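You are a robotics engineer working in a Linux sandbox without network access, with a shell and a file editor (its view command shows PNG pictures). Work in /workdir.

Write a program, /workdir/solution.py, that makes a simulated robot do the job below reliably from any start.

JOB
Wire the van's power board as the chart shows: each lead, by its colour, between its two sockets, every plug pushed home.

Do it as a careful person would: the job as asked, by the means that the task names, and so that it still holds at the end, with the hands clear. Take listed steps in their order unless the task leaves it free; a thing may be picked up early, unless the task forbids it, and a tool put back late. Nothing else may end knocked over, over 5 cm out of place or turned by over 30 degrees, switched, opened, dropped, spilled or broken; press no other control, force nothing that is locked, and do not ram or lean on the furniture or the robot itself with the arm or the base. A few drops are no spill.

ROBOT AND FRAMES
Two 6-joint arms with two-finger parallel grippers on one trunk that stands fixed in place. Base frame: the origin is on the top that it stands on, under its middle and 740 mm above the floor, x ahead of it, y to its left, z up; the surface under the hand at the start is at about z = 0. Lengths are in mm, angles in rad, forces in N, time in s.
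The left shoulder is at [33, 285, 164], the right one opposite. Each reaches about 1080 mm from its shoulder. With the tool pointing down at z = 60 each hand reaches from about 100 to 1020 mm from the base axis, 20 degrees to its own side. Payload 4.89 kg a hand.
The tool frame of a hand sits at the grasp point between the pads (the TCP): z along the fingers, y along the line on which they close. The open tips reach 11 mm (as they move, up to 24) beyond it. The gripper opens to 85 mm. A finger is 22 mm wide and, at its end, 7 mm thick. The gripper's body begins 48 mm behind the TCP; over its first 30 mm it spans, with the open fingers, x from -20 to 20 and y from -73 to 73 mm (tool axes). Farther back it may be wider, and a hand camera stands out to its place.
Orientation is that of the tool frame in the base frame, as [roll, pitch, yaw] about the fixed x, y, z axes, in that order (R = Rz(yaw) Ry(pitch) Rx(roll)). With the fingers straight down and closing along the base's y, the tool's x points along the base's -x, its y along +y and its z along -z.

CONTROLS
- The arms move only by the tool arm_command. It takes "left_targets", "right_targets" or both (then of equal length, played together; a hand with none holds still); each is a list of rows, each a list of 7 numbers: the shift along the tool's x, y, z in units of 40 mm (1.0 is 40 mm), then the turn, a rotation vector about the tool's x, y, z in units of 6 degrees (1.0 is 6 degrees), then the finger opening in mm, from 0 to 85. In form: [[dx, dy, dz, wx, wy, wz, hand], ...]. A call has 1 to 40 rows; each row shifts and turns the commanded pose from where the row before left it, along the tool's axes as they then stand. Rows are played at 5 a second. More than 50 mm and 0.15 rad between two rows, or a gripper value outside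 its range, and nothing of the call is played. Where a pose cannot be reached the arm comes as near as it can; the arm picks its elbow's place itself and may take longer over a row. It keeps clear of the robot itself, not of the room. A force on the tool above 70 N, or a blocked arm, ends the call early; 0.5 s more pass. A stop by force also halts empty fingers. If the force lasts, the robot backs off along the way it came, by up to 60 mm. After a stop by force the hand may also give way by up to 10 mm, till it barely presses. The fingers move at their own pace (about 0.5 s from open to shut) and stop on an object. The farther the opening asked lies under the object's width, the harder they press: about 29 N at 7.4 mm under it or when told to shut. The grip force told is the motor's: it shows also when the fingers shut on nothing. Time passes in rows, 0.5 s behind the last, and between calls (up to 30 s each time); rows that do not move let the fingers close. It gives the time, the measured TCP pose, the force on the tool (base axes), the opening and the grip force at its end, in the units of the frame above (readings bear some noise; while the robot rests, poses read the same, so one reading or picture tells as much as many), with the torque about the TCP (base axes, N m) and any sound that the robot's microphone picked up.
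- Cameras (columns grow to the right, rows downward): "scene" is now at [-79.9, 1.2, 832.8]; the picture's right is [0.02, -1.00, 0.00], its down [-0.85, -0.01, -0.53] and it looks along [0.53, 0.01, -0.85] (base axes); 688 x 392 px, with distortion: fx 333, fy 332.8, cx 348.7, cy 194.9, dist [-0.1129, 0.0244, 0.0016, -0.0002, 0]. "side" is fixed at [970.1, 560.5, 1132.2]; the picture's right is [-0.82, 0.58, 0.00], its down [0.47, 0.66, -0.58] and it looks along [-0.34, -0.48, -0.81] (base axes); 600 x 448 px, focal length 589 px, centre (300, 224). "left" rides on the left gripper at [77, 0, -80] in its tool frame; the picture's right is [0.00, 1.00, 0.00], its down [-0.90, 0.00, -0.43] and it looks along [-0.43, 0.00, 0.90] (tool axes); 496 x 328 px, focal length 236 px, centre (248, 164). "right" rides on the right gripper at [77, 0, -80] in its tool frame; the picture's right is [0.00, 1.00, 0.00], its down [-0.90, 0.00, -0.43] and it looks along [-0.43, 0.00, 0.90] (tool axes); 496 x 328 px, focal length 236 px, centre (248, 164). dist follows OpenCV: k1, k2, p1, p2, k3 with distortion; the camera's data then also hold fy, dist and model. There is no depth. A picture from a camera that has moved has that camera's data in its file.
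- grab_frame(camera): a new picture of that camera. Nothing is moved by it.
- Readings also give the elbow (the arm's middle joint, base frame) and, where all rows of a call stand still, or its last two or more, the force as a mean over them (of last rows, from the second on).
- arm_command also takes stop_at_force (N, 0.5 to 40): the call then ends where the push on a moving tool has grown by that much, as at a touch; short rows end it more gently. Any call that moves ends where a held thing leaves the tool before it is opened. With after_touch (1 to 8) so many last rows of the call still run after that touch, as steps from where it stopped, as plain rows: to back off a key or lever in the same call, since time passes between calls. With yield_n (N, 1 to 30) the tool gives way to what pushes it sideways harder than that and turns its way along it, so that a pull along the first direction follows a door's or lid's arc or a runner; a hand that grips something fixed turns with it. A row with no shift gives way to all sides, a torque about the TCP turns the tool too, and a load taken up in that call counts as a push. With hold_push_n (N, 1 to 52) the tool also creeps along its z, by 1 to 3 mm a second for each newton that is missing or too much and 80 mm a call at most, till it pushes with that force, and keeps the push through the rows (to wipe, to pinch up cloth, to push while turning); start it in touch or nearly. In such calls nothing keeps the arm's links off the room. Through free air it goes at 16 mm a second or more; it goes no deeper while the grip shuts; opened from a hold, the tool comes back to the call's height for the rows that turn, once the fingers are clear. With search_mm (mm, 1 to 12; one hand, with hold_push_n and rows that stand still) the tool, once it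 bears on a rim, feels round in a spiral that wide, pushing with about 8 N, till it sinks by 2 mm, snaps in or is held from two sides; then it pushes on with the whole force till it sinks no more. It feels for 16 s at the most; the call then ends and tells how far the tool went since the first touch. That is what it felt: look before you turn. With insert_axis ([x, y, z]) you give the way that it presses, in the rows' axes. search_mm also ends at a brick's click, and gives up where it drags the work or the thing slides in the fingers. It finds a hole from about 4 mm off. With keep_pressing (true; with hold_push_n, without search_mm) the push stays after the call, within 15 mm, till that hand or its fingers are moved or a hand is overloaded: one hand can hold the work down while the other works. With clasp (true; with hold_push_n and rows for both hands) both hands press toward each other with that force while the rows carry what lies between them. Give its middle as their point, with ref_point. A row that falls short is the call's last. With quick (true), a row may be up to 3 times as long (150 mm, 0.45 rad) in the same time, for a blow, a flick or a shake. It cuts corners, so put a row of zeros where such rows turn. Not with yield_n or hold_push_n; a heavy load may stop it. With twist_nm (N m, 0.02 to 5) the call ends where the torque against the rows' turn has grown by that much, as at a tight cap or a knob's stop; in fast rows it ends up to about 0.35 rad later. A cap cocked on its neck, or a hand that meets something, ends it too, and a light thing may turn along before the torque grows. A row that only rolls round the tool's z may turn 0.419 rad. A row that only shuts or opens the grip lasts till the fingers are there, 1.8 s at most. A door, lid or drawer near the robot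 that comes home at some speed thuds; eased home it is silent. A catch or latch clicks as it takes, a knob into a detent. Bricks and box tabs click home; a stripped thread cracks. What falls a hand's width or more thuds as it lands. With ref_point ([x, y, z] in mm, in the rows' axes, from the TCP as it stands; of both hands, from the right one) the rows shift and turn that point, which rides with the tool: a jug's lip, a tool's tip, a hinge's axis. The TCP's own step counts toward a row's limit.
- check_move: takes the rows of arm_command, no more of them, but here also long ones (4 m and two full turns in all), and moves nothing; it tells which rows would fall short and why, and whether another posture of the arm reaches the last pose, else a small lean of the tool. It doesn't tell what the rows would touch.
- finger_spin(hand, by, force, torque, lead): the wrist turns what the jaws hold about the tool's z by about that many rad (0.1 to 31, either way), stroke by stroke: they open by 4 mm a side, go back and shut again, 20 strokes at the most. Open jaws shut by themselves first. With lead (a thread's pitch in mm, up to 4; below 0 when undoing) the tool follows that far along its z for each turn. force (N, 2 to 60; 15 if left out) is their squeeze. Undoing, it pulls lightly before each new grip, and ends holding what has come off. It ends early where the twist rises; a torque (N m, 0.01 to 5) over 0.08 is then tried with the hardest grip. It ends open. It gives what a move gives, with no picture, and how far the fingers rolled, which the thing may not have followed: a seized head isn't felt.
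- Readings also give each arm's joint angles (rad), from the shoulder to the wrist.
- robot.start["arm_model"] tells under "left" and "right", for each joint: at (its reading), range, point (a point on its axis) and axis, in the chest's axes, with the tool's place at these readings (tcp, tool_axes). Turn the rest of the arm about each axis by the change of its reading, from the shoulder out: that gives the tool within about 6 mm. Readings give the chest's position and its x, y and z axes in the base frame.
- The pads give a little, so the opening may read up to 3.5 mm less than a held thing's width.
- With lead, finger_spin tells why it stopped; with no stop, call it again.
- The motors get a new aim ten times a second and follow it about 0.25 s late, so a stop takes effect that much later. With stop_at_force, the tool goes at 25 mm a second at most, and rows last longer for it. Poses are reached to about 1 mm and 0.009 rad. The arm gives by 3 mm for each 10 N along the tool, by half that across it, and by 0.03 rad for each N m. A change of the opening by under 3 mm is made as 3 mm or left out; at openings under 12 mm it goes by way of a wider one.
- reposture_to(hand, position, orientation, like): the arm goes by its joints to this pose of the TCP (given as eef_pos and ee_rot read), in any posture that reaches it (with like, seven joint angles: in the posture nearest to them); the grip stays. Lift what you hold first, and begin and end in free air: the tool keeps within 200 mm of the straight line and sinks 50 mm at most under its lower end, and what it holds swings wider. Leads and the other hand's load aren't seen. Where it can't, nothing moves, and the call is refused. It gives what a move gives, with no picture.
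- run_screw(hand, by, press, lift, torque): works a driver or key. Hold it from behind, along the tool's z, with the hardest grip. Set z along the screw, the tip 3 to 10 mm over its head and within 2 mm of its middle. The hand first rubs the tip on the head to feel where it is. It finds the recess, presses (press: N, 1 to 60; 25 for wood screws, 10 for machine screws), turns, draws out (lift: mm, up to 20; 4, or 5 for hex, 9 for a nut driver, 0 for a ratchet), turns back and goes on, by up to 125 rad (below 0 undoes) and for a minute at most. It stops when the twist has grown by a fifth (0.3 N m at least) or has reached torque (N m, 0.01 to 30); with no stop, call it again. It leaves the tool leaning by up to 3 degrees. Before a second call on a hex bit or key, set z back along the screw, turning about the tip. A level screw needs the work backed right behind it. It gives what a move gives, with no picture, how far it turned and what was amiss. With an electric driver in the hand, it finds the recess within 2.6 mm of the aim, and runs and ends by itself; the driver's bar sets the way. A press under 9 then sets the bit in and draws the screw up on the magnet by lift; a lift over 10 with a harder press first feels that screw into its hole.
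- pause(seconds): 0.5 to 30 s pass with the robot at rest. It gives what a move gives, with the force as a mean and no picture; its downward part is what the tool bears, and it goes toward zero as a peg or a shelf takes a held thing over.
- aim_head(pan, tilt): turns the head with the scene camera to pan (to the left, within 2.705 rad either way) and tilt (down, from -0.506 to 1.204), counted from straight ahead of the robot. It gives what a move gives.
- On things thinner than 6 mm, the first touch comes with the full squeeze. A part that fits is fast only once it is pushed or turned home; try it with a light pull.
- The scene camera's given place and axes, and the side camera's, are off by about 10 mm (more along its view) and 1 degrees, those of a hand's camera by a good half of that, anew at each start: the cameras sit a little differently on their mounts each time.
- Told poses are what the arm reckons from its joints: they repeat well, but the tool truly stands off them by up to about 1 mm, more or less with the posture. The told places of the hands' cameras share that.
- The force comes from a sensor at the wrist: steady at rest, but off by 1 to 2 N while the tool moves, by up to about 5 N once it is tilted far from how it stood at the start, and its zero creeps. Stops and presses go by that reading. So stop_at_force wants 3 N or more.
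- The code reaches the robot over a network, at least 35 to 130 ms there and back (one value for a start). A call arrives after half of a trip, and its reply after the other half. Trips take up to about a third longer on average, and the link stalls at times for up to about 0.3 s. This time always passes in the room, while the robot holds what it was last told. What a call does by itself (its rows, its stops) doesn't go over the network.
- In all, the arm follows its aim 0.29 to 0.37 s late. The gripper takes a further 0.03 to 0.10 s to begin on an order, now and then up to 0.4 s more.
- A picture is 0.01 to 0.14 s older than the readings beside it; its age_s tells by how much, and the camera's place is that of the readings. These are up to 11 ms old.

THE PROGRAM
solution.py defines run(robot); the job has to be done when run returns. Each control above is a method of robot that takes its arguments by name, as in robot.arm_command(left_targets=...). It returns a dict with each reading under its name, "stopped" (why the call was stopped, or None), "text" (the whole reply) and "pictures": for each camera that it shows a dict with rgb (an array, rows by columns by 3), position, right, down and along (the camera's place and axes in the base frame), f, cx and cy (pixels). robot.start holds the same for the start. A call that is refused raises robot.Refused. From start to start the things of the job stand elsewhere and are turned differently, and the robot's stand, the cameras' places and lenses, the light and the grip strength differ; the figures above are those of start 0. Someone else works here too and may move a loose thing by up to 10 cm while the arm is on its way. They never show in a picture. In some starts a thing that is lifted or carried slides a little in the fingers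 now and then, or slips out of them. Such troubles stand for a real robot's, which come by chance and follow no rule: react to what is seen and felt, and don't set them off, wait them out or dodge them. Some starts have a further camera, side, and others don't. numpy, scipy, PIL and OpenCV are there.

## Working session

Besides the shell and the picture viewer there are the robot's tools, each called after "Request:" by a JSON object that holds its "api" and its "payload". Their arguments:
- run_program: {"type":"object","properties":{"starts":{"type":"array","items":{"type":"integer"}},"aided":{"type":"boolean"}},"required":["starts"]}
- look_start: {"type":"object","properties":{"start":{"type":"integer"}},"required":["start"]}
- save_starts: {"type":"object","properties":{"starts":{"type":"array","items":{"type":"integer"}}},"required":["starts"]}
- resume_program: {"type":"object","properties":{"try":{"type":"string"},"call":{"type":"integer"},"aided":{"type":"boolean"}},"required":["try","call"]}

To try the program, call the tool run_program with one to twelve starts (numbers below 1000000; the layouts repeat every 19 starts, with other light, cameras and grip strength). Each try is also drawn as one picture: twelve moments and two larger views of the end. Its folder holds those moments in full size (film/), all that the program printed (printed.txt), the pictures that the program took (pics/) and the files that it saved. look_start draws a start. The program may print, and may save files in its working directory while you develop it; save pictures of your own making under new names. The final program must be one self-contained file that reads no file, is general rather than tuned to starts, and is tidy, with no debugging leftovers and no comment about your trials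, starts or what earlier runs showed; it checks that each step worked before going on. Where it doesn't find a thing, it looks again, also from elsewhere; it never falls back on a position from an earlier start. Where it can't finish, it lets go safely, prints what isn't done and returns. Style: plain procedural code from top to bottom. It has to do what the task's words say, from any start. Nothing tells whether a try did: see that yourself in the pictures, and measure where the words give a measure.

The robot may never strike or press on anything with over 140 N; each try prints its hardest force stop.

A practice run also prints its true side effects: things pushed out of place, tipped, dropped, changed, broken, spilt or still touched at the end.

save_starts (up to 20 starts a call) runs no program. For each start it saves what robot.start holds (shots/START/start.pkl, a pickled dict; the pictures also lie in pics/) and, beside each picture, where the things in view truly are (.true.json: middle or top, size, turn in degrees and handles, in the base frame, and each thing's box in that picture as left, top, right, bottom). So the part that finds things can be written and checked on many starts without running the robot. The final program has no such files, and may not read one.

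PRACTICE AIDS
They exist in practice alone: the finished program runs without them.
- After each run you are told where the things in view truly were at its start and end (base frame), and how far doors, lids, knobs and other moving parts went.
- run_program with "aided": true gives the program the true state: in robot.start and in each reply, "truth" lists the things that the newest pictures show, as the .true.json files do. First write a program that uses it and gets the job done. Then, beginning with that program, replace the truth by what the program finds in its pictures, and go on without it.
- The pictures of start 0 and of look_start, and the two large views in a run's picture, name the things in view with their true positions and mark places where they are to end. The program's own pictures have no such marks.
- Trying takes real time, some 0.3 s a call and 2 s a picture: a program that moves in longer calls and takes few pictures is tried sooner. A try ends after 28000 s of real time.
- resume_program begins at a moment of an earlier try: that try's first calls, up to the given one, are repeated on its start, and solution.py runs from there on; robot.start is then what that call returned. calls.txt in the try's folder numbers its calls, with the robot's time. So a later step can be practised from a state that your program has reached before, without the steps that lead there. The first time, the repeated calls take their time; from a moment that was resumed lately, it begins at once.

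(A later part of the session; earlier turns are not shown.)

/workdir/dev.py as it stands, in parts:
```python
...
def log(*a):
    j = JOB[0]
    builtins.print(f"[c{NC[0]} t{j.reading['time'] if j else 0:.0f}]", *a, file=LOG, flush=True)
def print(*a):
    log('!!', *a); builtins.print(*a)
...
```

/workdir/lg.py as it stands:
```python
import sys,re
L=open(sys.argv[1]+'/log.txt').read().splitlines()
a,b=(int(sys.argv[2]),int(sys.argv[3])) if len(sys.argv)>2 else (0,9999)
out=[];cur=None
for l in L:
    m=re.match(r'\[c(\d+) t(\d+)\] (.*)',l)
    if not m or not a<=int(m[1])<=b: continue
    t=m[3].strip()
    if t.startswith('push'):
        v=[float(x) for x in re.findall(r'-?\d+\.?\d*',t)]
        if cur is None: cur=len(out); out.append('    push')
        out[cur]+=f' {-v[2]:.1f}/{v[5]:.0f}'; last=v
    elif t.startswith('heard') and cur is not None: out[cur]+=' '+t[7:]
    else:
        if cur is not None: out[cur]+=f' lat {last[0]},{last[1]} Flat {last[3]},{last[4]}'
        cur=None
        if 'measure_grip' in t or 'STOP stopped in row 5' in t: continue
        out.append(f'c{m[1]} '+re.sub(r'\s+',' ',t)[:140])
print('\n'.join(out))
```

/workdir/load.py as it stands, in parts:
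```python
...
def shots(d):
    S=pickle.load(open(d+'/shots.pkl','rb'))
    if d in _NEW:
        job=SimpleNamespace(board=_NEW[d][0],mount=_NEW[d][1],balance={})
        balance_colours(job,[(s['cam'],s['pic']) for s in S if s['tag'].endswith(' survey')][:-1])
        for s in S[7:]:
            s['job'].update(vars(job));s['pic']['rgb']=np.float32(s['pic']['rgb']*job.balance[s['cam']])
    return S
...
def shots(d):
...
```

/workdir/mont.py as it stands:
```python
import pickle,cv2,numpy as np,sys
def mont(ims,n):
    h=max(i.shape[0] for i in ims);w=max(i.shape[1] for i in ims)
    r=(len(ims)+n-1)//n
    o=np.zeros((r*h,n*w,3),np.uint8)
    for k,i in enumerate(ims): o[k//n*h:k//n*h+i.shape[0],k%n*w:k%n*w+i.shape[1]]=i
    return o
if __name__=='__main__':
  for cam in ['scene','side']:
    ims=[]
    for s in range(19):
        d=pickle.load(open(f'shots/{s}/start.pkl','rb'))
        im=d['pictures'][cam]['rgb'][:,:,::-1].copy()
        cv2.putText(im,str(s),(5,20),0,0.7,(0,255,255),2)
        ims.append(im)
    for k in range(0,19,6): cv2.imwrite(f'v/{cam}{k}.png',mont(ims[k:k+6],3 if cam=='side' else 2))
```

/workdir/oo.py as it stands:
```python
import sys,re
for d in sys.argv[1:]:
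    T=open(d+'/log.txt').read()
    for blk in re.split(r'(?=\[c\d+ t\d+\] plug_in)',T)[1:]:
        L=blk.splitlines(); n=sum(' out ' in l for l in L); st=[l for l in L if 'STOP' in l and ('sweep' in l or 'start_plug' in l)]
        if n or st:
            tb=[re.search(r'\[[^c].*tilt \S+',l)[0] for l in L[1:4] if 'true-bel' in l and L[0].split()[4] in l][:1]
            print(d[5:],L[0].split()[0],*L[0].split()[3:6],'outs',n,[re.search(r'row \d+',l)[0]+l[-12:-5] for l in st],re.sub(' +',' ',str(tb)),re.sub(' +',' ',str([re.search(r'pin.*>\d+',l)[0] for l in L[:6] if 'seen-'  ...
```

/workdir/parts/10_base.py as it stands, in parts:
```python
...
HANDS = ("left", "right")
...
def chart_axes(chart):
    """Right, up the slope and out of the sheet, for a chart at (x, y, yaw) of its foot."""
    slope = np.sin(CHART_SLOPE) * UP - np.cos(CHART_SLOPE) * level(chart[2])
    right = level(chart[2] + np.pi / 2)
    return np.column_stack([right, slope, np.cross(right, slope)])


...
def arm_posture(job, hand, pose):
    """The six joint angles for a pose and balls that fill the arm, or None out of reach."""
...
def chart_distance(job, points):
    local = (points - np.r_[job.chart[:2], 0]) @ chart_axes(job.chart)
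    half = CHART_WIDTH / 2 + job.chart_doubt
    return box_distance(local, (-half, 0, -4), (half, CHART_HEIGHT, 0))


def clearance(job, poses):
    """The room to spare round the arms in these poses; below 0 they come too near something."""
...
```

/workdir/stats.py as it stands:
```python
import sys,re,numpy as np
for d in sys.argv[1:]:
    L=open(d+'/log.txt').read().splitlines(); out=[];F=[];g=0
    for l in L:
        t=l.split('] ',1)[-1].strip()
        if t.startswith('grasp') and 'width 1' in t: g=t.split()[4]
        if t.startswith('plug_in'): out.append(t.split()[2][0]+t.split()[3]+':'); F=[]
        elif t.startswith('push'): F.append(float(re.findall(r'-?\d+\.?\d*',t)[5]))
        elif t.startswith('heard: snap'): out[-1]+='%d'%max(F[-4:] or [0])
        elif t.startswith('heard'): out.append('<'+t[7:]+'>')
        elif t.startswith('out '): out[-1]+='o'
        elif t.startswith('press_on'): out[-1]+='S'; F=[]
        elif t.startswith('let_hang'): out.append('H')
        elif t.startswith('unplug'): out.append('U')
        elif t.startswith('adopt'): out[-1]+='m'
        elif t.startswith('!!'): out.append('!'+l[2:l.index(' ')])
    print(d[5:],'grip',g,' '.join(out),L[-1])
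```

```bash
cd /workdir; mv parts_026 parts_029; grep -H '!!' runs/029*/log.txt | sed 's/runs.//; s/.log.txt:\(.c[0-9]*\).*!! / \1 /' | grep -v "All leads" | cut -c1-120; python stats.py runs/029* | cut -c1-230; python oo.py runs/029* | cut -c1-200; python - <<'E'
import re,glob,numpy as np
T=''.join(open(f).read() for f in glob.glob('/workdir/runs/029*/log.txt'))
for k,p in (('touch',r'touch (-?[\d.]+)'),('rose',r'rose (-?[\d.]+)'),('caught',r'caught (-?[\d.]+)'),('depthT',r'depth (-?[\d.]+) True'),('depthF',r'depth (-?[\d.]+) False')):
    v=np.sort([float(x) for x in re.findall(p,T)]);print(k,len(v),v[:5],np.median(v),v[-5:])
E
```

```text
029_start101 grip 35.9 lE:16 rMETER:13 H rC:16 lPHONE:15 lSOLAR:13 rCHARGE:13 rA:12 lLAMP:12 rD:10 lPUMP:9 rB:21 lFAN:18 H lIN:20 rLOAD:9 !582 [c582 t1145] END real 2131
029_start108 grip 27.9 lE:11 rMETER:S21 H rC:15 lPHONE:15 H lSOLAR:10 rCHARGE:S16 H H rA:13 lLAMP:10 H rD:S19 lPUMP:S22 rB:S20 lFAN:S20 lIN:11 rLOAD:S22 !732 [c732 t1364] END real 2648
029_start12 grip 42.8 lE:21 rMETER:19 H rC:18 lPHONE:16 lSOLAR:10 rCHARGE:14 rA:22 lLAMP:17 rD:15 lPUMP:22 rB:12 lFAN:9 lIN:13 rLOAD:18 !569 [c569 t1172] END real 2137
029_start126 grip 29.4 lE:9 rMETER:S20 H rC:14 lPHONE:S18 lSOLAR:S22 rCHARGE:14 rA:17 lLAMP:S17 rD:14 lPUMP:9 rB:15 lFAN:S20 lIN:15 rLOAD:S16 !684 [c684 t1344] END real 2524
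029_start129 grip 30.3 lE:11 rMETER:14 rC:9 lPHONE:11 lSOLAR:9 rCHARGE:19 rA:10 lLAMP:15 rD:S19 lPUMP:15 rB:S18 lFAN:14 lIN:19 rLOAD:14 !587 [c587 t1155] END real 2186
029_start13 grip 33.1 lE:S21 rMETER:9 H rC:11 lPHONE:15 H lSOLAR:18 rCHARGE:S19 H rA:oo13 lLAMP:14 H rD:10 lPUMP:16 rB:9 lFAN:20 lIN:18 rLOAD:15 !657 [c657 t1213] END real 2273
029_start130 grip 40.5 lE:9 rMETER:13 H rC:17 lPHONE:15 H lSOLAR:12 rCHARGE:22 H rA:ooS11 lLAMP:13 H rD:17 lPUMP:9 rB:17 lFAN:16 lIN:9 rLOAD:15 !646 [c646 t1248] END real 2465
029_start131 grip 34.4 lE:16 rMETER:17 H rC:12 lPHONE:15 lSOLAR:10 rCHARGE:11 H rA:9 lLAMP:15 H rD:9 lPUMP:19 rB:13 lFAN:20 lIN:15 rLOAD:9 !595 [c595 t1179] END real 2293
029_start133 grip 29.7 lE:15 rMETER:17 rC:17 lPHONE:S23 lSOLAR:S18 rCHARGE:11 rA:15 lLAMP:16 rD:10 lPUMP:9 rB:10 lFAN:16 lIN:S17 rLOAD:S19 !627 [c627 t1201] END real 2229
029_start14 grip 26.8 lE:9 rMETER:13 rC:16 lPHONE:10 lSOLAR:16 rCHARGE:oo14 rA:10 lLAMP:13 rD:11 lPUMP:14 rB:13 lFAN:S19 lIN:17 rLOAD:S19 !597 [c597 t1179] END real 2182
029_start142 grip 41.8 lE:22 rMETER:19 rC:18 lPHONE:16 H lSOLAR:14 rCHARGE:18 rA:15 lLAMP:14 rD:22 lPUMP:10 rB:20 lFAN:18 lIN:18 rLOAD:11 !574 [c574 t1149] END real 2064
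029_start18 grip 29.7 lE:S18 rMETER:S22 rC:12 lPHONE:13 lSOLAR:9 rCHARGE:12 H rA:9 lLAMP:S18 rD:12 lPUMP:17 rB:11 lFAN:9 lIN:13 rLOAD:10 !609 [c609 t1183] END real 2180
029_start101 [c50 purple left E outs 0 ['row 12touch_d'] [] ['pin [ 0.8 0. -0.5] angle 60>58']
029_start101 [c76 purple right METER outs 0 ['row 12touch_d'] [] ['pin [ 1.4 0. -1.7] angle 61>57']
029_start101 [c137 green right C outs 0 ['row 11touch_d'] ['[-0.9 -0.5 3.5] tilt 1'] ['pin [-1.1 0. 3.5] angle 61>62']
029_start101 [c164 green left PHONE outs 0 ['row 13touch_d'] ['[-0.3 -0. -0.1] tilt 2'] ['pin [ 1. 0. -1.4] angle 62>58']
029_start101 [c211 yellow left SOLAR outs 0 ['row 12touch_d'] ['[ 0.5 -0.6 -0.5] tilt 4'] ['pin [-0.2 0. -0.2] angle 60>63']
029_start101 [c238 yellow right CHARGE outs 0 ['row 14touch_d'] ['[ 0.1 -0.1 0. ] tilt 2'] ['pin [ 0.6 0. -0.8] angle 61>59']
029_start101 [c286 orange right A outs 0 ['row 12touch_d'] ['[ 0.2 -0. 0.1] tilt 1'] ['pin [-0.1 0. -0.5] angle 60>62']
029_start101 [c312 orange left LAMP outs 0 ['row 11touch_d'] ['[ 0.2 0. -0.9] tilt 2'] ['pin [ 1.1 0. -1.7] angle 61>58']
029_start101 [c360 blue right D outs 0 ['row 13touch_d'] [] ['pin [-0.3 0. 0.5] angle 60>62']
029_start101 [c386 blue left PUMP outs 0 ['row 12touch_d'] [] ['pin [ 0.2 0. -0.4] angle 60>59']
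029_start101 [c433 white right B outs 0 ['row 12touch_d'] ['[-0.2 -0.5 -0.7] tilt 1'] ['pin [-0.7 0. 1.2] angle 59>61']
029_start101 [c461 white left FAN outs 0 ['row 13touch_d'] ['[-1.1 -0. -1.1] tilt 1'] ['pin [ 0.2 0. -0.9] angle 60>59']
029_start101 [c523 red left IN outs 0 ['row 9touch_d'] ['[0.7 0.2 2.8] tilt 2'] ['pin [1.6 0. 1.8] angle 61>59']
029_start101 [c550 red right LOAD outs 0 ['row 11touch_d'] ['[ 0.6 -0.7 -0.6] tilt 2'] ['pin [ 0.6 0. -0.3] angle 61>61']
029_start108 [c50 purple left E outs 0 ['row 12touch_d'] [] ['pin [-1.1 0. 0.6] angle 60>58']
029_start108 [c75 purple right METER outs 0 ['row 12touch_d'] [] ['pin [ 1.4 0. -1.2] angle 61>60']
029_start108 [c152 green right C outs 0 ['row 13touch_d'] ['[ 0.3 1.9 -1. ] tilt 3'] ['pin [ 2.8 0. -1.6] angle 61>58']
029_start108 [c178 green left PHONE outs 0 ['row 12touch_d'] ['[ 0.2 -0.5 0.1] tilt 1'] ['pin [-0.7 0. 1. ] angle 61>59']
029_start108 [c241 yellow left SOLAR outs 0 ['row 11touch_d'] ['[-0.9 -0.2 4. ] tilt 3'] ['pin [-1. 0. 5.7] angle 60>58']
029_start108 [c266 yellow right CHARGE outs 0 ['row 12touch_d'] ['[-0.4 1.1 -0.4] tilt 2'] ['pin [ 2.2 0. -1.5] angle 62>57']
029_start108 [c355 orange right A outs 0 ['row 9touch_d'] ['[-0.4 0.8 6.4] tilt 3'] ['pin [1.2 0. 6.2] angle 52>50']
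029_start108 [c380 orange left LAMP outs 0 ['row 13touch_d'] ['[-0.4 -0.3 -0.2] tilt 2'] ['pin [ 0.8 0. -0.6] angle 60>52']
029_start108 [c440 blue right D outs 0 ['row 11touch_d'] [] ['pin [0.6 0. 0.5] angle 60>62']
029_start108 [c483 blue left PUMP outs 0 ['row 10touch_d'] [] ['pin [-1.1 0. 1. ] angle 61>59']
029_start108 [c549 white right B outs 0 ['row 12touch_d'] ['[-0.2 1.1 0.4] tilt 0'] ['pin [-0.7 0. 1.4] angle 59>62']
029_start108 [c592 white left FAN outs 0 ['row 11touch_d'] ['[-0.3 0.1 -0. ] tilt 1'] ['pin [-1. 0. 0.5] angle 60>57']
029_start108 [c657 red left IN outs 0 ['row 13touch_d'] ['[-0.8 -0.5 -0.4] tilt 1'] ['pin [-0.8 0. -0.2] angle 60>57']
029_start108 [c683 red right LOAD outs 0 ['row 13touch_d'] ['[-0.8 0.7 -0.6] tilt 3'] ['pin [ 1.4 0. -1.1] angle 62>58']
029_start12 [c49 purple left E outs 0 ['row 13touch_d'] [] ['pin [ 1.1 0. -0.4] angle 60>60']
029_start12 [c75 purple right METER outs 0 ['row 13touch_d'] [] ['pin [-0.3 0. -1.1] angle 60>56']
029_start12 [c137 green right C outs 0 ['row 12touch_d'] ['[ 0. 0.3 -0.5] tilt 2'] ['pin [-0.4 0. -1. ] angle 60>59']
029_start12 [c164 green left PHONE outs 0 ['row 12touch_d'] ['[ 0.2 -0.3 0.5] tilt 0'] ['pin [1.9 0. 0.3] angle 60>57']
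029_start12 [c213 yellow left SOLAR outs 0 ['row 12touch_d'] ['[-0.1 0. -0.6] tilt 1'] ['pin [ 0.2 0. -0.8] angle 60>61']
029_start12 [c238 yellow right CHARGE outs 0 ['row 12touch_d'] ['[ 0.4 -0.5 -0.2] tilt 2'] ['pin [ 0.6 0. -1.4] angle 61>55']
029_start12 [c286 orange right A outs 0 ['row 12touch_d'] ['[-1.4 -0.5 -0.1] tilt 1'] ['pin [-0.3 0. -0.6] angle 60>55']
029_start12 [c314 orange left LAMP outs 0 ['row 11touch_d'] ['[ 0.8 0.1 -0.3] tilt 2'] ['pin [ 1.8 0. -1.9] angle 61>58']
029_start12 [c362 blue right D outs 0 ['row 13touch_d'] [] ['pin [0. 0. 1.] angle 60>53']
029_start12 [c388 blue left PUMP outs 0 ['row 13touch_d'] [] ['pin [ 0.5 0. -0.6] angle 61>61']
029_start12 [c437 white right B outs 0 ['row 13touch_d'] ['[-0.4 -0. -0.4] tilt 1'] ['pin [-0.1 0. 0.5] angle 61>60']
029_start12 [c463 white left FAN outs 0 ['row 12touch_d'] ['[-0.9 -0.1 -0.6] tilt 1'] ['pin [1.1 0. 0.5] angle 60>60']
029_start12 [c511 red left IN outs 0 ['row 13touch_d'] ['[ 0.4 -0. -0.4] tilt 1'] ['pin [-0.8 0. -0.7] angle 60>63']
029_start12 [c536 red right LOAD outs 0 ['row 11touch_d'] ['[ 0.1 -0.1 0. ] tilt 2'] ['pin [-0.2 0. -1. ] angle 61>58']
029_start126 [c49 purple left E outs 0 ['row 13touch_d'] [] ['pin [ 2. 0. -1.5] angle 60>56']
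029_start126 [c73 purple right METER outs 0 ['row 13touch_d'] [] ['pin [ 0.8 0. -0.4] angle 60>58']
029_start126 [c152 green right C outs 0 ['row 10touch_d'] ['[ 0.1 -0.2 3.2] tilt 1'] ['pin [0.6 0. 3. ] angle 62>61']
029_start126 [c179 green left PHONE outs 0 ['row 12touch_d'] ['[ 0.1 -0.6 -0.2] tilt 2'] ['pin [ 1.6 0. -0.9] angle 61>58']
029_start126 [c244 yellow left SOLAR outs 0 ['row 13touch_d'] ['[-0.6 -0.6 -0.4] tilt 1'] ['pin [ 0.8 0. -1.1] angle 60>59']
029_start126 [c289 yellow right CHARGE outs 0 ['row 10touch_d'] ['[-0. -0.2 -0.3] tilt 2'] ['pin [-0.1 0. -0.1] angle 62>61']
029_start126 [c338 orange right A outs 0 ['row 12touch_d'] ['[ 0. -0.5 -0.8] tilt 2'] ['pin [ 0.7 0. -0.7] angle 60>58']
029_start126 [c365 orange left LAMP outs 0 ['row 12touch_d'] ['[ 0.2 -0. -0.3] tilt 1'] ['pin [ 0.7 0. -0.3] angle 60>58']
029_start126 [c430 blue right D outs 0 ['row 13touch_d'] [] ['pin [-0.6 0. 0.4] angle 60>62']
029_start126 [c456 blue left PUMP outs 0 ['row 12touch_d'] [] ['pin [ 3.7 0. -2.3] angle 60>49']
029_start126 [c516 white right B outs 0 ['row 11touch_d'] ['[ 0.2 -0.5 0.5] tilt 1'] ['pin [-0.3 0. 1.2] angle 60>60']
029_start126 [c543 white left FAN outs 0 ['row 13touch_d'] ['[-0.3 0. -0.5] tilt 1'] ['pin [-1. 0. -0.2] angle 60>61']
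029_start126 [c609 red left IN outs 0 ['row 13touch_d'] ['[-0.7 0.1 -0.2] tilt 1'] ['pin [-0.1 0. -0.3] angle 60>60']
029_start126 [c635 red right LOAD outs 0 ['row 12touch_d'] ['[ 0.2 -0.6 -0.3] tilt 2'] ['pin [0.1 0. 0.2] angle 61>60']
029_start129 [c50 purple left E outs 0 ['row 13touch_d'] [] ['pin [-0.8 0. -0.2] angle 60>60']
029_start129 [c75 purple right METER outs 0 ['row 11touch_d'] [] ['pin [ 2.8 0. -0.8] angle 59>56']
029_start129 [c123 green right C outs 0 ['row 13touch_d'] ['[ 0.2 -0.3 -0.4] tilt 2'] ['pin [ 1.1 0. -1.1] angle 60>59']
029_start129 [c149 green left PHONE outs 0 ['row 13touch_d'] ['[ 0.6 0.5 -0.9] tilt 3'] ['pin [ 2. 0. -2.2] angle 61>56']
029_start129 [c197 yellow left SOLAR outs 0 ['row 13touch_d'] ['[-0.3 0.5 0.1] tilt 1'] ['pin [-0.1 0. 0.2] angle 60>60']
029_start129 [c223 yellow right CHARGE outs 0 ['row 10touch_d'] ['[0.5 0.2 0. ] tilt 2'] ['pin [ 1.2 0. -0.3] angle 61>59']
029_start129 [c272 orange right A outs 0 ['row 11touch_d'] ['[ 0.6 -0.3 -0.4] tilt 1'] ['pin [ 0.4 0. -0.6] angle 60>60']
029_start129 [c297 orange left LAMP outs 0 ['row 11touch_d'] ['[-0.1 0.3 0.6] tilt 1'] ['pin [1.3 0. 0.4] angle 61>57']
029_start129 [c344 blue right D outs 0 ['row 12touch_d'] [] ['pin [-0.1 0. -0.2] angle 60>61']
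029_start129 [c387 blue left PUMP outs 0 ['row 11touch_d'] [] ['pin [ 0.4 0. -0.1] angle 60>59']
029_start129 [c435 white right B outs 0 ['row 11touch_d'] ['[ 0.4 0.3 -0.5] tilt 1'] ['pin [-0.6 0. 0.6] angle 58>60']
029_start129 [c478 white left FAN outs 0 ['row 13touch_d'] ['[-0.8 -0.1 -0.5] tilt 1'] ['pin [-0.1 0. -0.7] angle 60>59']
029_start129 [c527 red left IN outs 0 ['row 13touch_d'] ['[-0.6 0.1 0.1] tilt 1'] ['pin [-0.5 0. 0. ] angle 60>60']
029_start129 [c554 red right LOAD outs 0 ['row 11touch_d'] ['[ 0.4 0.3 -0.3] tilt 3'] ['pin [ 1.9 0. -1.5] angle 60>55']
029_start13 [c50 purple left E outs 0 ['row 12touch_d'] [] ['pin [-1.3 0. -0.8] angle 60>60']
029_start13 [c95 purple right METER outs 0 ['row 13touch_d'] [] ['pin [ 0.6 0. -0.7] angle 61>60']
029_start13 [c155 green right C outs 0 ['row 12touch_d'] ['[ 0.8 -0.2 -0. ] tilt 6'] ['pin [ 3.1 0. -1. ] angle 60>54']
029_start13 [c181 green left PHONE outs 0 ['row 13touch_d'] ['[ 0.2 0.3 -0.2] tilt 1'] ['pin [-0.2 0. -0.6] angle 61>60']
029_start13 [c243 yellow left SOLAR outs 0 ['row 10touch_d'] ['[-0.8 -0.1 1.2] tilt 2'] ['pin [-0.5 0. 2. ] angle 60>59']
029_start13 [c271 yellow right CHARGE outs 0 ['row 11touch_d'] ['[-0.2 -0.1 0.1] tilt 2'] ['pin [ 1.1 0. -0.6] angle 62>59']
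029_start13 [c348 orange right A outs 2 ['row 8touch_d'] ['[ 0.6 -0. 3.5] tilt 2'] ['pin [0.8 0. 4. ] angle 50>49']
029_start13 [c387 orange left LAMP outs 0 ['row 10touch_d'] ['[0.3 0.3 0.1] tilt 0'] ['pin [0.8 0. 0.2] angle 59>58']
029_start13 [c448 blue right D outs 0 ['row 13touch_d'] [] ['pin [ 0.5 0. -1. ] angle 60>60']
029_start13 [c474 blue left PUMP outs 0 ['row 11touch_d'] [] ['pin [-1. 0. 0.8] angle 59>61']
029_start13 [c523 white right B outs 0 ['row 11touch_d'] ['[0.4 0.1 0.1] tilt 1'] ['pin [-0.5 0. 1.5] angle 58>60']
029_start13 [c548 white left FAN outs 0 ['row 14touch_d'] ['[-0.7 -0.3 -1. ] tilt 1'] ['pin [-0.9 0. -0. ] angle 60>60']
029_start13 [c597 red left IN outs 0 ['row 13touch_d'] ['[-1. -0.7 -1. ] tilt 1'] ['pin [-0.5 0. -1.1] angle 60>59']
029_start13 [c624 red right LOAD outs 0 ['row 11touch_d'] ['[ 0.5 0.5 -0. ] tilt 2'] ['pin [ 1.5 0. -1.5] angle 62>58']
029_start130 [c50 purple left E outs 0 ['row 14touch_d'] [] ['pin [-0.3 0. -0.2] angle 60>59']
029_start130 [c75 purple right METER outs 0 ['row 13touch_d'] [] ['pin [ 1.7 0. -0.7] angle 62>60']
029_start130 [c135 green right C outs 0 ['row 14touch_d'] ['[-0.1 -0.4 -0.6] tilt 3'] ['pin [ 2.1 0. -1. ] angle 61>56']
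029_start130 [c162 green left PHONE outs 0 ['row 12touch_d'] ['[0.3 0.5 0. ] tilt 1'] ['pin [ 0.6 0. -0.8] angle 62>59']
029_start130 [c224 yellow left SOLAR outs 0 ['row 12touch_d'] ['[-0.6 0.3 -0.1] tilt 2'] ['pin [ 1.8 0. -0.1] angle 61>56']
029_start130 [c250 yellow right CHARGE outs 0 ['row 14touch_d'] ['[-0.6 0.2 -0.5] tilt 2'] ['pin [ 0.2 0. -0.9] angle 60>61']
029_start130 [c312 orange right A outs 2 ['row 15touch_d'] ['[ 9.9 -0.1 -16.6] tilt 3'] ['pin [ 8. 0. -14.6] angle 56>59']
029_start130 [c372 orange left LAMP outs 0 ['row 12touch_d'] ['[ 0.2 0.6 -0.4] tilt 2'] ['pin [ 1.2 0. -0.2] angle 60>57']
029_start130 [c432 blue right D outs 0 ['row 11touch_d'] [] ['pin [1.6 0. 1.7] angle 62>59']
029_start130 [c458 blue left PUMP outs 0 ['row 12touch_d'] [] ['pin [ 0.3 0. -0.6] angle 60>58']
029_start130 [c506 white right B outs 0 ['row 12touch_d'] ['[0.7 0.3 0.1] tilt 1'] ['pin [0.1 0. 1.4] angle 59>61']
029_start130 [c533 white left FAN outs 0 ['row 13touch_d'] ['[-0.8 0.6 -0.4] tilt 2'] ['pin [ 0.8 0. -0.5] angle 60>58']
029_start130 [c581 red left IN outs 0 ['row 13touch_d'] ['[-0.8 -0.1 -0.6] tilt 1'] ['pin [-0.2 0. -0.2] angle 60>60']
029_start130 [c607 red right LOAD outs 0 ['row 13touch_d', "row 2g', 'pr"] ['[ 0.6 0.1 -1.7] tilt 3'] ['pin [ 1.7 0. -1.2] angle 59>57']
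029_start131 [c49 purple left E outs 0 ['row 12touch_d'] [] ['pin [-0.5 0. -0.3] angle 60>60']
029_start131 [c75 purple right METER outs 0 ['row 12touch_d'] [] ['pin [ 1.3 0. -0.9] angle 59>57']
029_start131 [c135 green right C outs 0 ['row 13touch_d'] ['[ 0.8 0.3 -1. ] tilt 4'] ['pin [ 2.3 0. -2.1] angle 60>57']
029_start131 [c161 green left PHONE outs 0 ['row 10touch_d'] ['[ 0.2 -0.3 1.3] tilt 1'] ['pin [-0.1 0. 1.2] angle 60>60']
029_start131 [c211 yellow left SOLAR outs 0 ['row 12touch_d'] ['[-0. 0.1 0.1] tilt 1'] ['pin [-0.1 0. 0.4] angle 60>60']
029_start131 [c237 yellow right CHARGE outs 0 ['row 11touch_d'] ['[ 0.4 -0.5 -0.3] tilt 1'] ['pin [ 1. 0. -0.5] angle 61>60']
029_start131 [c296 orange right A outs 0 ['row 13touch_d'] ['[ 0.1 0.3 -1.3] tilt 4'] ['pin [ 1.7 0. -1.8] angle 63>59']
029_start131 [c322 orange left LAMP outs 0 ['row 13touch_d'] ['[ 0.6 0. -0.2] tilt 1'] ['pin [ 0.8 0. -0.4] angle 59>56']
029_start131 [c382 blue right D outs 0 ['row 12touch_d'] [] ['pin [ 1.1 0. -0.6] angle 59>57']
029_start131 [c407 blue left PUMP outs 0 ['row 12touch_d'] [] ['pin [1.4 0. 0.8] angle 61>56']
029_start131 [c456 white right B outs 0 ['row 12touch_d'] ['[-0.2 0.4 0.7] tilt 0'] ['pin [-1. 0. 1.6] angle 59>60']
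029_start131 [c482 white left FAN outs 0 ['row 14touch_d'] ['[-0.3 -0.2 -1.2] tilt 1'] ['pin [-0. 0. -0.6] angle 60>59']
029_start131 [c536 red left IN outs 0 ['row 13touch_d'] ['[-0.1 0. -0.5] tilt 1'] ['pin [-0.5 0. -0.3] angle 60>60']
029_start131 [c563 red right LOAD outs 0 ['row 13touch_d'] ['[ 0.8 0.1 -0.7] tilt 4'] ['pin [ 2.4 0. -1.1] angle 62>57']
029_start133 [c50 purple left E outs 0 ['row 13touch_d'] [] ['pin [ 0.2 0. -0.8] angle 60>60']
029_start133 [c76 purple right METER outs 0 ['row 11touch_d'] [] ['pin [0.9 0. 0.1] angle 60>59']
029_start133 [c125 green right C outs 0 ['row 14touch_d'] ['[ 0.1 -0.3 -0.3] tilt 2'] ['pin [ 0.3 0. -1. ] angle 60>60']
029_start133 [c153 green left PHONE outs 0 ['row 12touch_d'] ['[-0.7 0.2 0.3] tilt 2'] ['pin [0.3 0. 0. ] angle 61>60']
029_start133 [c219 yellow left SOLAR outs 0 ['row 13touch_d'] ['[-0.4 -0.2 -0.8] tilt 1'] ['pin [ 0.7 0. -1.2] angle 60>59']
029_start133 [c263 yellow right CHARGE outs 0 ['row 12touch_d'] ['[ 1.2 0.3 -0. ] tilt 2'] ['pin [ 1.6 0. -0.8] angle 61>58']
029_start133 [c310 orange right A outs 0 ['row 13touch_d'] ['[ 0.6 0.1 -0.1] tilt 1'] ['pin [0.2 0. 0.1] angle 60>61']
029_start133 [c336 orange left LAMP outs 0 ['row 12touch_d'] ['[-0.1 0. 0.7] tilt 1'] ['pin [1.4 0. 0.1] angle 61>57']
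029_start133 [c384 blue right D outs 0 ['row 13touch_d'] [] ['pin [-1.2 0. -0. ] angle 60>63']
029_start133 [c409 blue left PUMP outs 0 ['row 11touch_d'] [] ['pin [ 0.2 0. -0.5] angle 59>58']
029_start133 [c457 white right B outs 0 ['row 12touch_d'] ['[-0.7 -0.2 0.9] tilt 1'] ['pin [-0.9 0. 1.5] angle 58>59']
029_start133 [c483 white left FAN outs 0 ['row 11touch_d'] ['[-0.8 -0.3 -0.5] tilt 1'] ['pin [-0.1 0. 0.2] angle 60>60']
029_start133 [c531 red left IN outs 0 ['row 12touch_d'] ['[ 0. -0.5 -0.3] tilt 4'] ['pin [ 1.4 0. -1.3] angle 60>57']
029_start133 [c577 red right LOAD outs 0 ['row 10touch_d'] ['[0.5 0.4 0.6] tilt 2'] ['pin [ 1.4 0. -1.1] angle 61>57']
029_start14 [c50 purple left E outs 0 ['row 14touch_d'] [] ['pin [-1.4 0. -1.2] angle 60>63']
029_start14 [c74 purple right METER outs 0 ['row 12touch_d'] [] ['pin [ 0.6 0. -0.9] angle 60>57']
029_start14 [c121 green right C outs 0 ['row 12touch_d'] ['[-0.4 -0.3 -0.1] tilt 1'] ['pin [-0.9 0. -0.9] angle 60>60']
029_start14 [c148 green left PHONE outs 0 ['row 12touch_d'] ['[-0.5 0.2 0.1] tilt 0'] ['pin [-0.3 0. -0.6] angle 59>59']
029_start14 [c195 yellow left SOLAR outs 0 ['row 13touch_d'] ['[-0.6 0.5 -0.9] tilt 1'] ['pin [-0.3 0. -1.3] angle 60>60']
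029_start14 [c221 yellow right CHARGE outs 2 ['row 11touch_d'] ['[-0.2 0.1 0.4] tilt 4'] ['pin [ 1.3 0. -0.8] angle 60>56']
029_start14 [c283 orange right A outs 0 ['row 13touch_d'] ['[-0.1 -0.2 0.1] tilt 1'] ['pin [-0.1 0. -0.5] angle 60>59']
029_start14 [c309 orange left LAMP outs 0 ['row 12touch_d'] ['[-0.1 0.4 0.4] tilt 2'] ['pin [ 0.9 0. -1. ] angle 61>58']
029_start14 [c356 blue right D outs 0 ['row 12touch_d'] [] ['pin [-0.6 0. -0.7] angle 60>59']
029_start14 [c382 blue left PUMP outs 0 ['row 11touch_d'] [] ['pin [ 0. 0. -0.2] angle 61>60']
029_start14 [c429 white right B outs 0 ['row 11touch_d'] ['[-0.3 -0.7 1.3] tilt 1'] ['pin [-1.2 0. 1.3] angle 58>58']
029_start14 [c456 white left FAN outs 0 ['row 13touch_d'] ['[-0.9 0.3 -1. ] tilt 3'] ['pin [ 0.7 0. -0.9] angle 60>58']
029_start14 [c520 red left IN outs 0 ['row 13touch_d'] ['[-0.1 -0.2 -1.2] tilt 4'] ['pin [ 0.4 0. -2.3] angle 60>58']
029_start14 [c547 red right LOAD outs 0 ['row 12touch_d'] ['[-0.5 -0. 0.2] tilt 2'] ['pin [ 0.4 0. -0.9] angle 61>58']
029_start142 [c50 purple left E outs 0 ['row 13touch_d'] [] ['pin [-0.5 0. -0.4] angle 60>62']
029_start142 [c76 purple right METER outs 0 ['row 13touch_d'] [] ['pin [ 1.2 0. -1.5] angle 61>58']
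029_start142 [c125 green right C outs 0 ['row 13touch_d'] ['[-0.5 0.2 -0.2] tilt 1'] ['pin [-0.5 0. -1. ] angle 60>60']
029_start142 [c152 green left PHONE outs 0 ['row 12touch_d'] ['[ 0.6 -0.2 -0.1] tilt 2'] ['pin [ 0.8 0. -1.1] angle 61>57']
029_start142 [c214 yellow left SOLAR outs 0 ['row 12touch_d'] ['[0.5 0.5 1.1] tilt 1'] ['pin [ 0.8 0. -0.1] angle 61>59']
029_start142 [c240 yellow right CHARGE outs 0 ['row 12touch_d'] ['[0. 0.6 0.4] tilt 1'] ['pin [ 0.1 0. -0.7] angle 60>60']
029_start142 [c289 orange right A outs 0 ['row 14touch_d'] ['[ 0.1 0.2 -1.1] tilt 1'] ['pin [-0.4 0. -1. ] angle 60>60']
029_start142 [c316 orange left LAMP outs 0 ['row 12touch_d'] ['[0.9 0.8 0.2] tilt 1'] ['pin [ 1.3 0. -0.9] angle 59>56']
029_start142 [c364 blue right D outs 0 ['row 14touch_d'] [] ['pin [-0.2 0. -1.1] angle 60>60']
029_start142 [c392 blue left PUMP outs 0 ['row 13touch_d'] [] ['pin [ 0.5 0. -1.1] angle 61>59']
029_start142 [c439 white right B outs 0 ['row 11touch_d'] ['[0.5 0.7 0.3] tilt 0'] ['pin [0.8 0. 0.1] angle 59>58']
029_start142 [c467 white left FAN outs 0 ['row 12touch_d'] ['[ 0.7 -0.1 -0.4] tilt 1'] ['pin [-0.4 0. 0.1] angle 60>61']
029_start142 [c515 red left IN outs 0 ['row 11touch_d'] ['[ 1.3 -0.2 0. ] tilt 1'] ['pin [-0. 0. -0.3] angle 60>61']
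029_start142 [c542 red right LOAD outs 0 ['row 12touch_d'] ['[ 0.3 -0.2 0.6] tilt 3'] ['pin [ 1.3 0. -1.3] angle 61>58']
029_start18 [c50 purple left E outs 0 ['row 12touch_d'] [] ['pin [-0.4 0. 0.2] angle 60>59']
029_start18 [c92 purple right METER outs 0 ['row 12touch_d'] [] ['pin [ 1.5 0. -0.6] angle 61>59']
029_start18 [c157 green right C outs 0 ['row 13touch_d'] ['[-1.1 -0.2 -1.1] tilt 1'] ['pin [-0.6 0. -0.1] angle 60>61']
029_start18 [c183 green left PHONE outs 0 ['row 11touch_d'] ['[ 0.3 -0.2 -0.3] tilt 1'] ['pin [ 0.1 0. -0.2] angle 60>59']
029_start18 [c230 yellow left SOLAR outs 0 ['row 12touch_d'] ['[-0.5 -0.2 -0.6] tilt 1'] ['pin [-0. 0. -0.3] angle 60>59']
029_start18 [c256 yellow right CHARGE outs 0 ['row 12touch_d'] ['[-1.1 0. -0.9] tilt 2'] ['pin [ 0.7 0. -0.5] angle 61>59']
029_start18 [c315 orange right A outs 0 ['row 11touch_d'] ['[-0.6 0.6 4.7] tilt 2'] ['pin [-0.3 0. 5. ] angle 62>62']
029_start18 [c341 orange left LAMP outs 0 ['row 12touch_d'] ['[-0.4 0.2 -0.9] tilt 1'] ['pin [-0.4 0. 0.6] angle 59>58']
029_start18 [c405 blue right D outs 0 ['row 13touch_d'] [] ['pin [-0.6 0. 0.4] angle 60>62']
029_start18 [c430 blue left PUMP outs 0 ['row 12touch_d'] [] ['pin [-0.4 0. 0.3] angle 60>59']
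029_start18 [c478 white right B outs 0 ['row 13touch_d'] ['[-0.7 0.5 -0.7] tilt 1'] ['pin [-0.8 0. -0.2] angle 59>60']
029_start18 [c504 white left FAN outs 0 ['row 12touch_d'] ['[-1. 0.2 -0.4] tilt 1'] ['pin [-0.5 0. 0.6] angle 60>59']
029_start18 [c550 red left IN outs 0 ['row 11touch_d'] ['[-0.6 0.1 0.4] tilt 1'] ['pin [-0.8 0. 0.6] angle 60>59']
029_start18 [c577 red right LOAD outs 0 ['row 12touch_d'] ['[-0.1 -0.3 -0.4] tilt 3'] ['pin [ 2.1 0. -1.5] angle 59>54']
touch 168 [-1.2 -0.5 -0.5 -0.4 -0.3] 0.6 [1.8 1.9 2.  2.2 2.5]
rose 168 [1.5 1.5 1.5 1.6 1.6] 2.0 [2.3 2.3 2.3 2.4 2.4]
caught 27 [4.3 4.7 5.1 5.5 5.8] 6.8 [8.  8.2 8.4 8.5 8.5]
depthT 141 [8.7 8.9 9.  9.  9. ] 9.5 [10.  10.2 10.2 10.7 15.3]
depthF 33 [0.1 0.1 0.2 0.2 0.4] 5.3 [5.8 6.1 6.2 6.7 7.8]
```

```bash
cd /workdir && sed -i "s/if 'STOP' in l and/if 'STOP' in l and 'touch_down' not in l and/" oo.py; grep -H "depth 15.3\|depth 10.7\|depth 8.7" runs/029*/log.txt; python lg.py runs/029_start130 607 640 | cut -c1-700; python lg.py runs/029_start130 285 371 | cut -c1-500; python feet.py 'runs/029_start1[0-2]*' 14
```

```text
runs/029_start131/log.txt:[c186 t358]    depth 10.7 True [-0.2  0.3  2.9]
runs/029_start131/log.txt:[c510 t999]    depth 15.3 True [ 2.3 -4.4  2.9]
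runs/029_start14/log.txt:[c257 t501]    depth 8.7 True [-0.6  0.7  3.9]
c607 plug_in red right LOAD shot 98
c609 true-believed grip right [ 0.6 0.1 -1.7] tilt 3 shot 98
c610 seen-believed [ 0.9 0. -0.7] pin [ 1.7 0. -1.2] angle 59>57 [48.6 52.5]
c613 STOP stopped in row 13 (right hand): the force on the tool changed by as much as was ['start_plug', 'touch_down']
c613 touch 0.1 [-0.3 0.2 1.1]
c614 rose 1.9 [-0.2 -0.3 0.5]
    push -0.3/0 0.5/1 1.1/5 2.2/6 2.7/8 3.9/12 4.4/14 5.2/17 5.5/18 5.7/19 lat 0.0,0.0 Flat -3.2,-0.4
c628 STOP stopped in row 2 (right hand): the arm was blocked (forearm on something outside ['start_plug', 'press']
    push 6.8/3 6.8/4 6.8/10 6.8/13 7.8/16 snap 9.0/16 9.5/20 lat 0.0,0.0 Flat -1.6,0.2
c635 depth 9.4 True [0.7 0.5 1.5]
c635 in [ 0.8 -0.2 -9.2] F [0.2 1.1 1.8] w 12.8
c638 check_board red shot 101
c286 grasp right width 14.0 41.1 at [ 562.6 -294.2 1. ] [55.7 0. ] err [ 0.7 -1.1 0.9] [ 0. -0.4 -0.4]
c287 take_free_plug orange shot 53
c294 hangs [ 3.8 16.3 23.3] [-0.8 -2.9] [71.3 72.9]
c298 grasp left width 13.5 41.1 at [ 492.1 -283.8 233.3] [110. -33.] err [-0.2 -0.7 -0.4] [ 0.5 0.6 -0.4]
c299 let_hang orange right shot 56
c303 take_free_plug orange shot 56
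c307 hangs [ 23.7 33.7 -13.7] [-14.1 1.4] [57.7 76.7]
c311 grasp right width 13.2 40.9 at [513.8 232.2 201.5] [270. -30.] err [-1.3 0.3 -0.2] [-0.4 -0.4 -0.8]
c312 plug_in orange right A shot 59
c314 true-believed grip right [ 9.9 -0.1 -16.6] tilt 3 shot 59
c315 true-believed grip left [ 0. 0.2 -0.4] tilt 2 shot 60
c315 true-believed grip right [ 9.9 -0.1 -16.6] tilt 3 shot 60
c315 seen-believed [ 8.9 0. -15.1] pin [ 8. 0. -14.6] angle 56>59 [68.9 11.5]
c318 STOP stopped in row 15 (right hand): the force on the tool changed by as much as was ['start_plug', 'touch_down']
c318 touch -1.2 [-0.4 -0.1 2. ]
c319 rose 2.0 [-0.4 -0.7 1.3]
    push -0.2/0 -0.1/3 -0.1/7 -0.1/11 -0.1/15 lat 0.0,0.0 Flat 0.0,0.1
c328 depth 0.2 False [-0.6 -0.2 1. ]
c328 out [-0.3 -0.5 -1.3] F [-0.4 0.2 2.2] w 13.2
    push -1.0/1 -0.1/4 -0.1/8 -0.0/10 0.2/15 lat 0.0,0.0 Flat -2.0,-0.5
c336 depth 0.2 False [0.2 0.2 3.7]
c336 out [-1.3 -1.1 -1.3] F [-0.7 0.1 4.6] w 13.2
    push -0.3/0 0.6/0 1.7/3 2.2/4 2.7/7 2.9/10 3.4/15 3.4/18 4.4/21 4.6/24 4.7/26 5.5/28 lat 0.0,0.0 Flat 0.0,0.4
c351 depth 5.5 False [3.6 1.3 2.4]
c354 caught 7.7
c354 in [ 1.7 2.6 -6.6] F [2.5 0.5 3.9] w 12.8
c355 press_on_shoulder orange right A shot 61
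    push 1.5/0 3.4/1 5.0/4 5.3/9 6.4/12 snap 8.1/14 8.1/13 8.1/13/workdir/feet.py:16: RuntimeWarning: invalid value encountered in power
  im=(255*(im[::-1,::-1]/255.)**.7).astype(np.uint8);cv2.putText(im,f"{d[6:8]}_{d[14:]} {n[:3]} {dz and int(dz[0])}",(2,11),0,.4,(0,255,255),1);ims.append(im)
/workdir/feet.py:16: RuntimeWarning: invalid value encountered in cast
  im=(255*(im[::-1,::-1]/255.)**.7).astype(np.uint8);cv2.putText(im,f"{d[6:8]}_{d[14:]} {n[:3]} {dz and int(dz[0])}",(2,11),0,.4,(0,255,255),1);ims.append(im)
```

View /workdir/v/a.png

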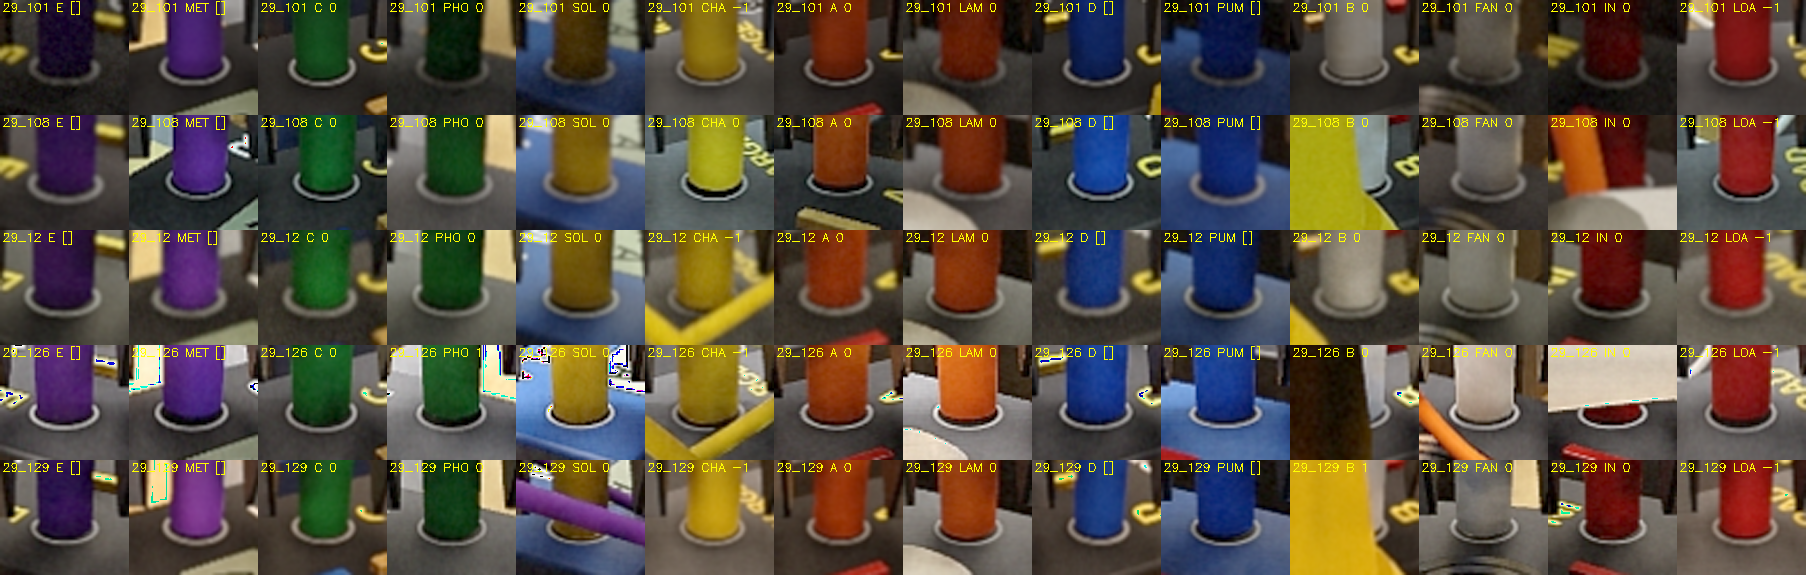

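```bash
cd /workdir && grep -c "blocked" runs/0*/log.txt | grep -v ":0"; sed -n '627,630p' runs/029_start130/calls.txt | cut -c1-300; for s in 108 133; do python lg.py runs/029_start$s 0 900 | grep -A1 press_on | grep push | grep -o ".\{25\}snap.*"; done; python lg.py runs/029_start131 482 512 | cut -c1-400; cat > fp.py <<'E'
exec(open('load.py').read())
St=pickle.load(open('runs/029_start130/states.pkl','rb'));job=SimpleNamespace(**St[627])
print(job.chart,job.pose,clearance(job,job.pose))
for h in HANDS:
    j,b=arm_posture(job,h,job.pose[h]);d=chart_distance(job,b[:,:3])-b[:,3];print(h,j,np.argmin(d),d.min(),d[40:60].round())
S=shots('runs/029_start130');print({k:v for k,v in S[100]['last'].items() if 'right' in k and ('joint' in k or 'elbow' in k)})
E
python fp.py
```

```text
runs/010_start13/log.txt:2
runs/014_start16/log.txt:1
runs/029_start130/log.txt:1
627 1209.3 s arm_command
628 1210.3 s arm_command
629 1211.4 s arm_command
630 1212.5 s arm_command
2/7 4.3/12 4.6/16 4.7/22 snap 8.2/16 8.3/16 lat 0.2,-0.6 Flat 0.9,-2.2
.0/3 4.4/7 4.6/12 4.3/17 snap 8.0/16 8.0/15 8.0/15 lat -0.0,-0.0 Flat 0.4,-0.3
.4/5 4.6/8 4.9/15 5.1/20 snap 9.1/16 9.1/16 9.1/16 lat 0.5,-0.2 Flat -0.1,-1.0
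4/8 4.5/14 4.9/18 5.5/22 snap 9.4/16 9.4/16 lat -0.1,-0.6 Flat -0.3,0.7
0/7 4.5/11 5.1/16 5.5/20 snap 8.9/19 8.9/19 8.9/20 lat 0.1,0.3 Flat -0.5,-1.7
1/6 4.4/12 4.5/17 5.1/21 snap 8.9/16 9.2/17 9.2/16 lat 0.2,-0.3 Flat -0.5,-0.8
7/7 4.0/13 4.0/18 4.9/22 snap 8.3/11 8.4/12 lat 0.1,0.2 Flat 0.9,-0.4
2/9 5.3/14 5.6/20 6.1/23 snap 17.8/0 17.8/-2 lat -0.3,0.8 Flat 0.6,0.1
.1/5 5.2/9 5.4/15 5.5/18 snap 9.4/16 9.4/16 9.4/16 lat -0.4,0.2 Flat 0.8,0.6
.6/2 5.8/7 6.1/11 6.4/18 snap 8.6/17 9.1/18 9.2/17 lat -0.7,-0.8 Flat -1.1,-0.1
2/4 5.4/10 5.7/14 5.8/19 snap 8.9/17 9.2/17 9.3/17 lat 0.4,0.1 Flat 0.0,0.1
c482 plug_in white left FAN shot 84
c484 true-believed grip left [-0.3 -0.2 -1.2] tilt 1 shot 84
c485 seen-believed [-0.3 0. -0.4] pin [-0. 0. -0.6] angle 60>59 [44.1 49.7]
c488 STOP stopped in row 14 (left hand): the force on the tool changed by as much as was a ['start_plug', 'touch_down']
c488 touch -0.4 [ 0.6 -1.1 0.5]
c489 rose 2.0 [ 0.7 -0.9 -0.3]
    push -0.1/0 0.6/3 1.3/4 2.1/7 2.7/10 3.7/12 4.1/15 4.6/17 5.1/19 5.7/21 6.8/21 8.4/21 12.1/17 13.8/17 14.0/19 snap 15.4/21 15.5/24 lat 0.0,0.0 Flat -1.1,-1.7
c510 depth 15.3 True [ 2.3 -4.4 2.9]
c510 in [ -0. 0.7 -15.5] F [ 2.5 -5. 2.6] w 13.1
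[ 306.   -137.54    0.08] {'left': array([379.84, -52.1 , 312.83,   2.79,  -0.52]), 'right': array([ 373.67, -156.53,   76.4 ,    4.54,   -0.54])} 18.376947321714667
left [ 0.85 -0.05  1.85  2.27  1.81  0.45] 77 138.30113639723166 [409. 414. 425. 441. 458. 430. 402. 376. 351. 328. 307. 289. 273. 261. 253. 248. 252. 226. 206. 192.]
right [-0.01 -0.19  2.58  2.48  1.04 -1.39] 60 23.470979973153987 [300. 303. 305. 310. 329. 295. 261. 227. 194. 162. 131. 103.  78.  60.  52.  57.  61.  39.  38.  42.]
{'right_joint angles': [-0.021, -0.199, 0.0, 2.571, 2.463, 1.035, -1.391], 'right_elbow': [-24.0, -411.1, 580.9], "right joints allow a turn about the tool's z of": [4.363, -1.571]}
```

```bash
cd /workdir && cat >> fp.py <<'E'
np.set_printoptions(precision=0)
print(job.base);print(b[[44,50,55,56,59,60,63]]);A=chart_axes(job.chart);print([np.r_[job.chart[:2],0]+A@(s*210,h,0) for s in(-1,1) for h in(0,306)])
E
python fp.py | tail -10; grep -h -B3 -A3 "blocked" runs/014_start16/log.txt | cut -c1-150;  grep -h "blocked" runs/010_start13/log.txt | cut -c1-300; ls runs/029_start130/film runs/029_start130/pics | tail -32 | tr '\n' ' '
```

```text
{'right_joint angles': [-0.021, -0.199, 0.0, 2.571, 2.463, 1.035, -1.391], 'right_elbow': [-24.0, -411.1, 580.9], "right joints allow a turn about the tool's z of": [4.363, -1.571]}
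{'left': array([ 60., 420., 164.]), 'right': array([  60., -420.,  164.])}
[[ -19. -412.  582.   44.]
 [ 127. -414.  426.   44.]
 [ 249. -416.  296.   44.]
 [ 248. -429.  296.   48.]
 [ 251. -289.  296.   48.]
 [ 231. -288.  294.   48.]
 [ 350. -290.  305.   48.]]
[array([ 323., -347.,    0.]), array([ 170., -359.,  265.]), array([289.,  72.,   0.]), array([137.,  60., 265.])]
[c537 t1059] push [ 0.   0.  -3.8] [-2.6  0.4 13.7]
[c538 t1060] push [ 0.   0.  -5.5] [ 0.4 -0.2 11.3]
[c539 t1061] push [ 0.   0.  -5.6] [ 0.3 -0.1 11.2]
[c540 t1061]    STOP stopped in row 2 (right hand): the arm was blocked (forearm on something outside ['start_plug', 'press']
[c540 t1062] push [ 0.   0.  -5.8] [ 1.5  2.5 -3.4]
[c541 t1064] push [ 0.   0.  -5.9] [2.  1.5 2.2]
[c542 t1065] push [ 0.  0. -6.] [-5.7 -3.  10.9]
[c35 t62]    STOP stopped in row 2 (right hand): the arm was blocked (upper arm on something outside); the commanded pose is now the measured one
[c54 t88]    STOP stopped in row 2 (right hand): the arm was blocked (upper arm on something outside); the commanded pose is now the measured one
587_left.json 587_left.png 588_right.json 588_right.png 610_left.json 610_left.png 615_left.json 615_left.png 617_left.json 617_left.png 628_right.json 628_right.png 630_right.json 630_right.png 632_right.json 632_right.png 637_left.json 637_left.png 638_right.json 638_right.png 659_left.json 659_left.png 664_right.json 664_right.png 665_left.json 665_left.png 692_right.json 692_right.png 697_left.json 697_left.png 701_right.json 701_right.png 
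```

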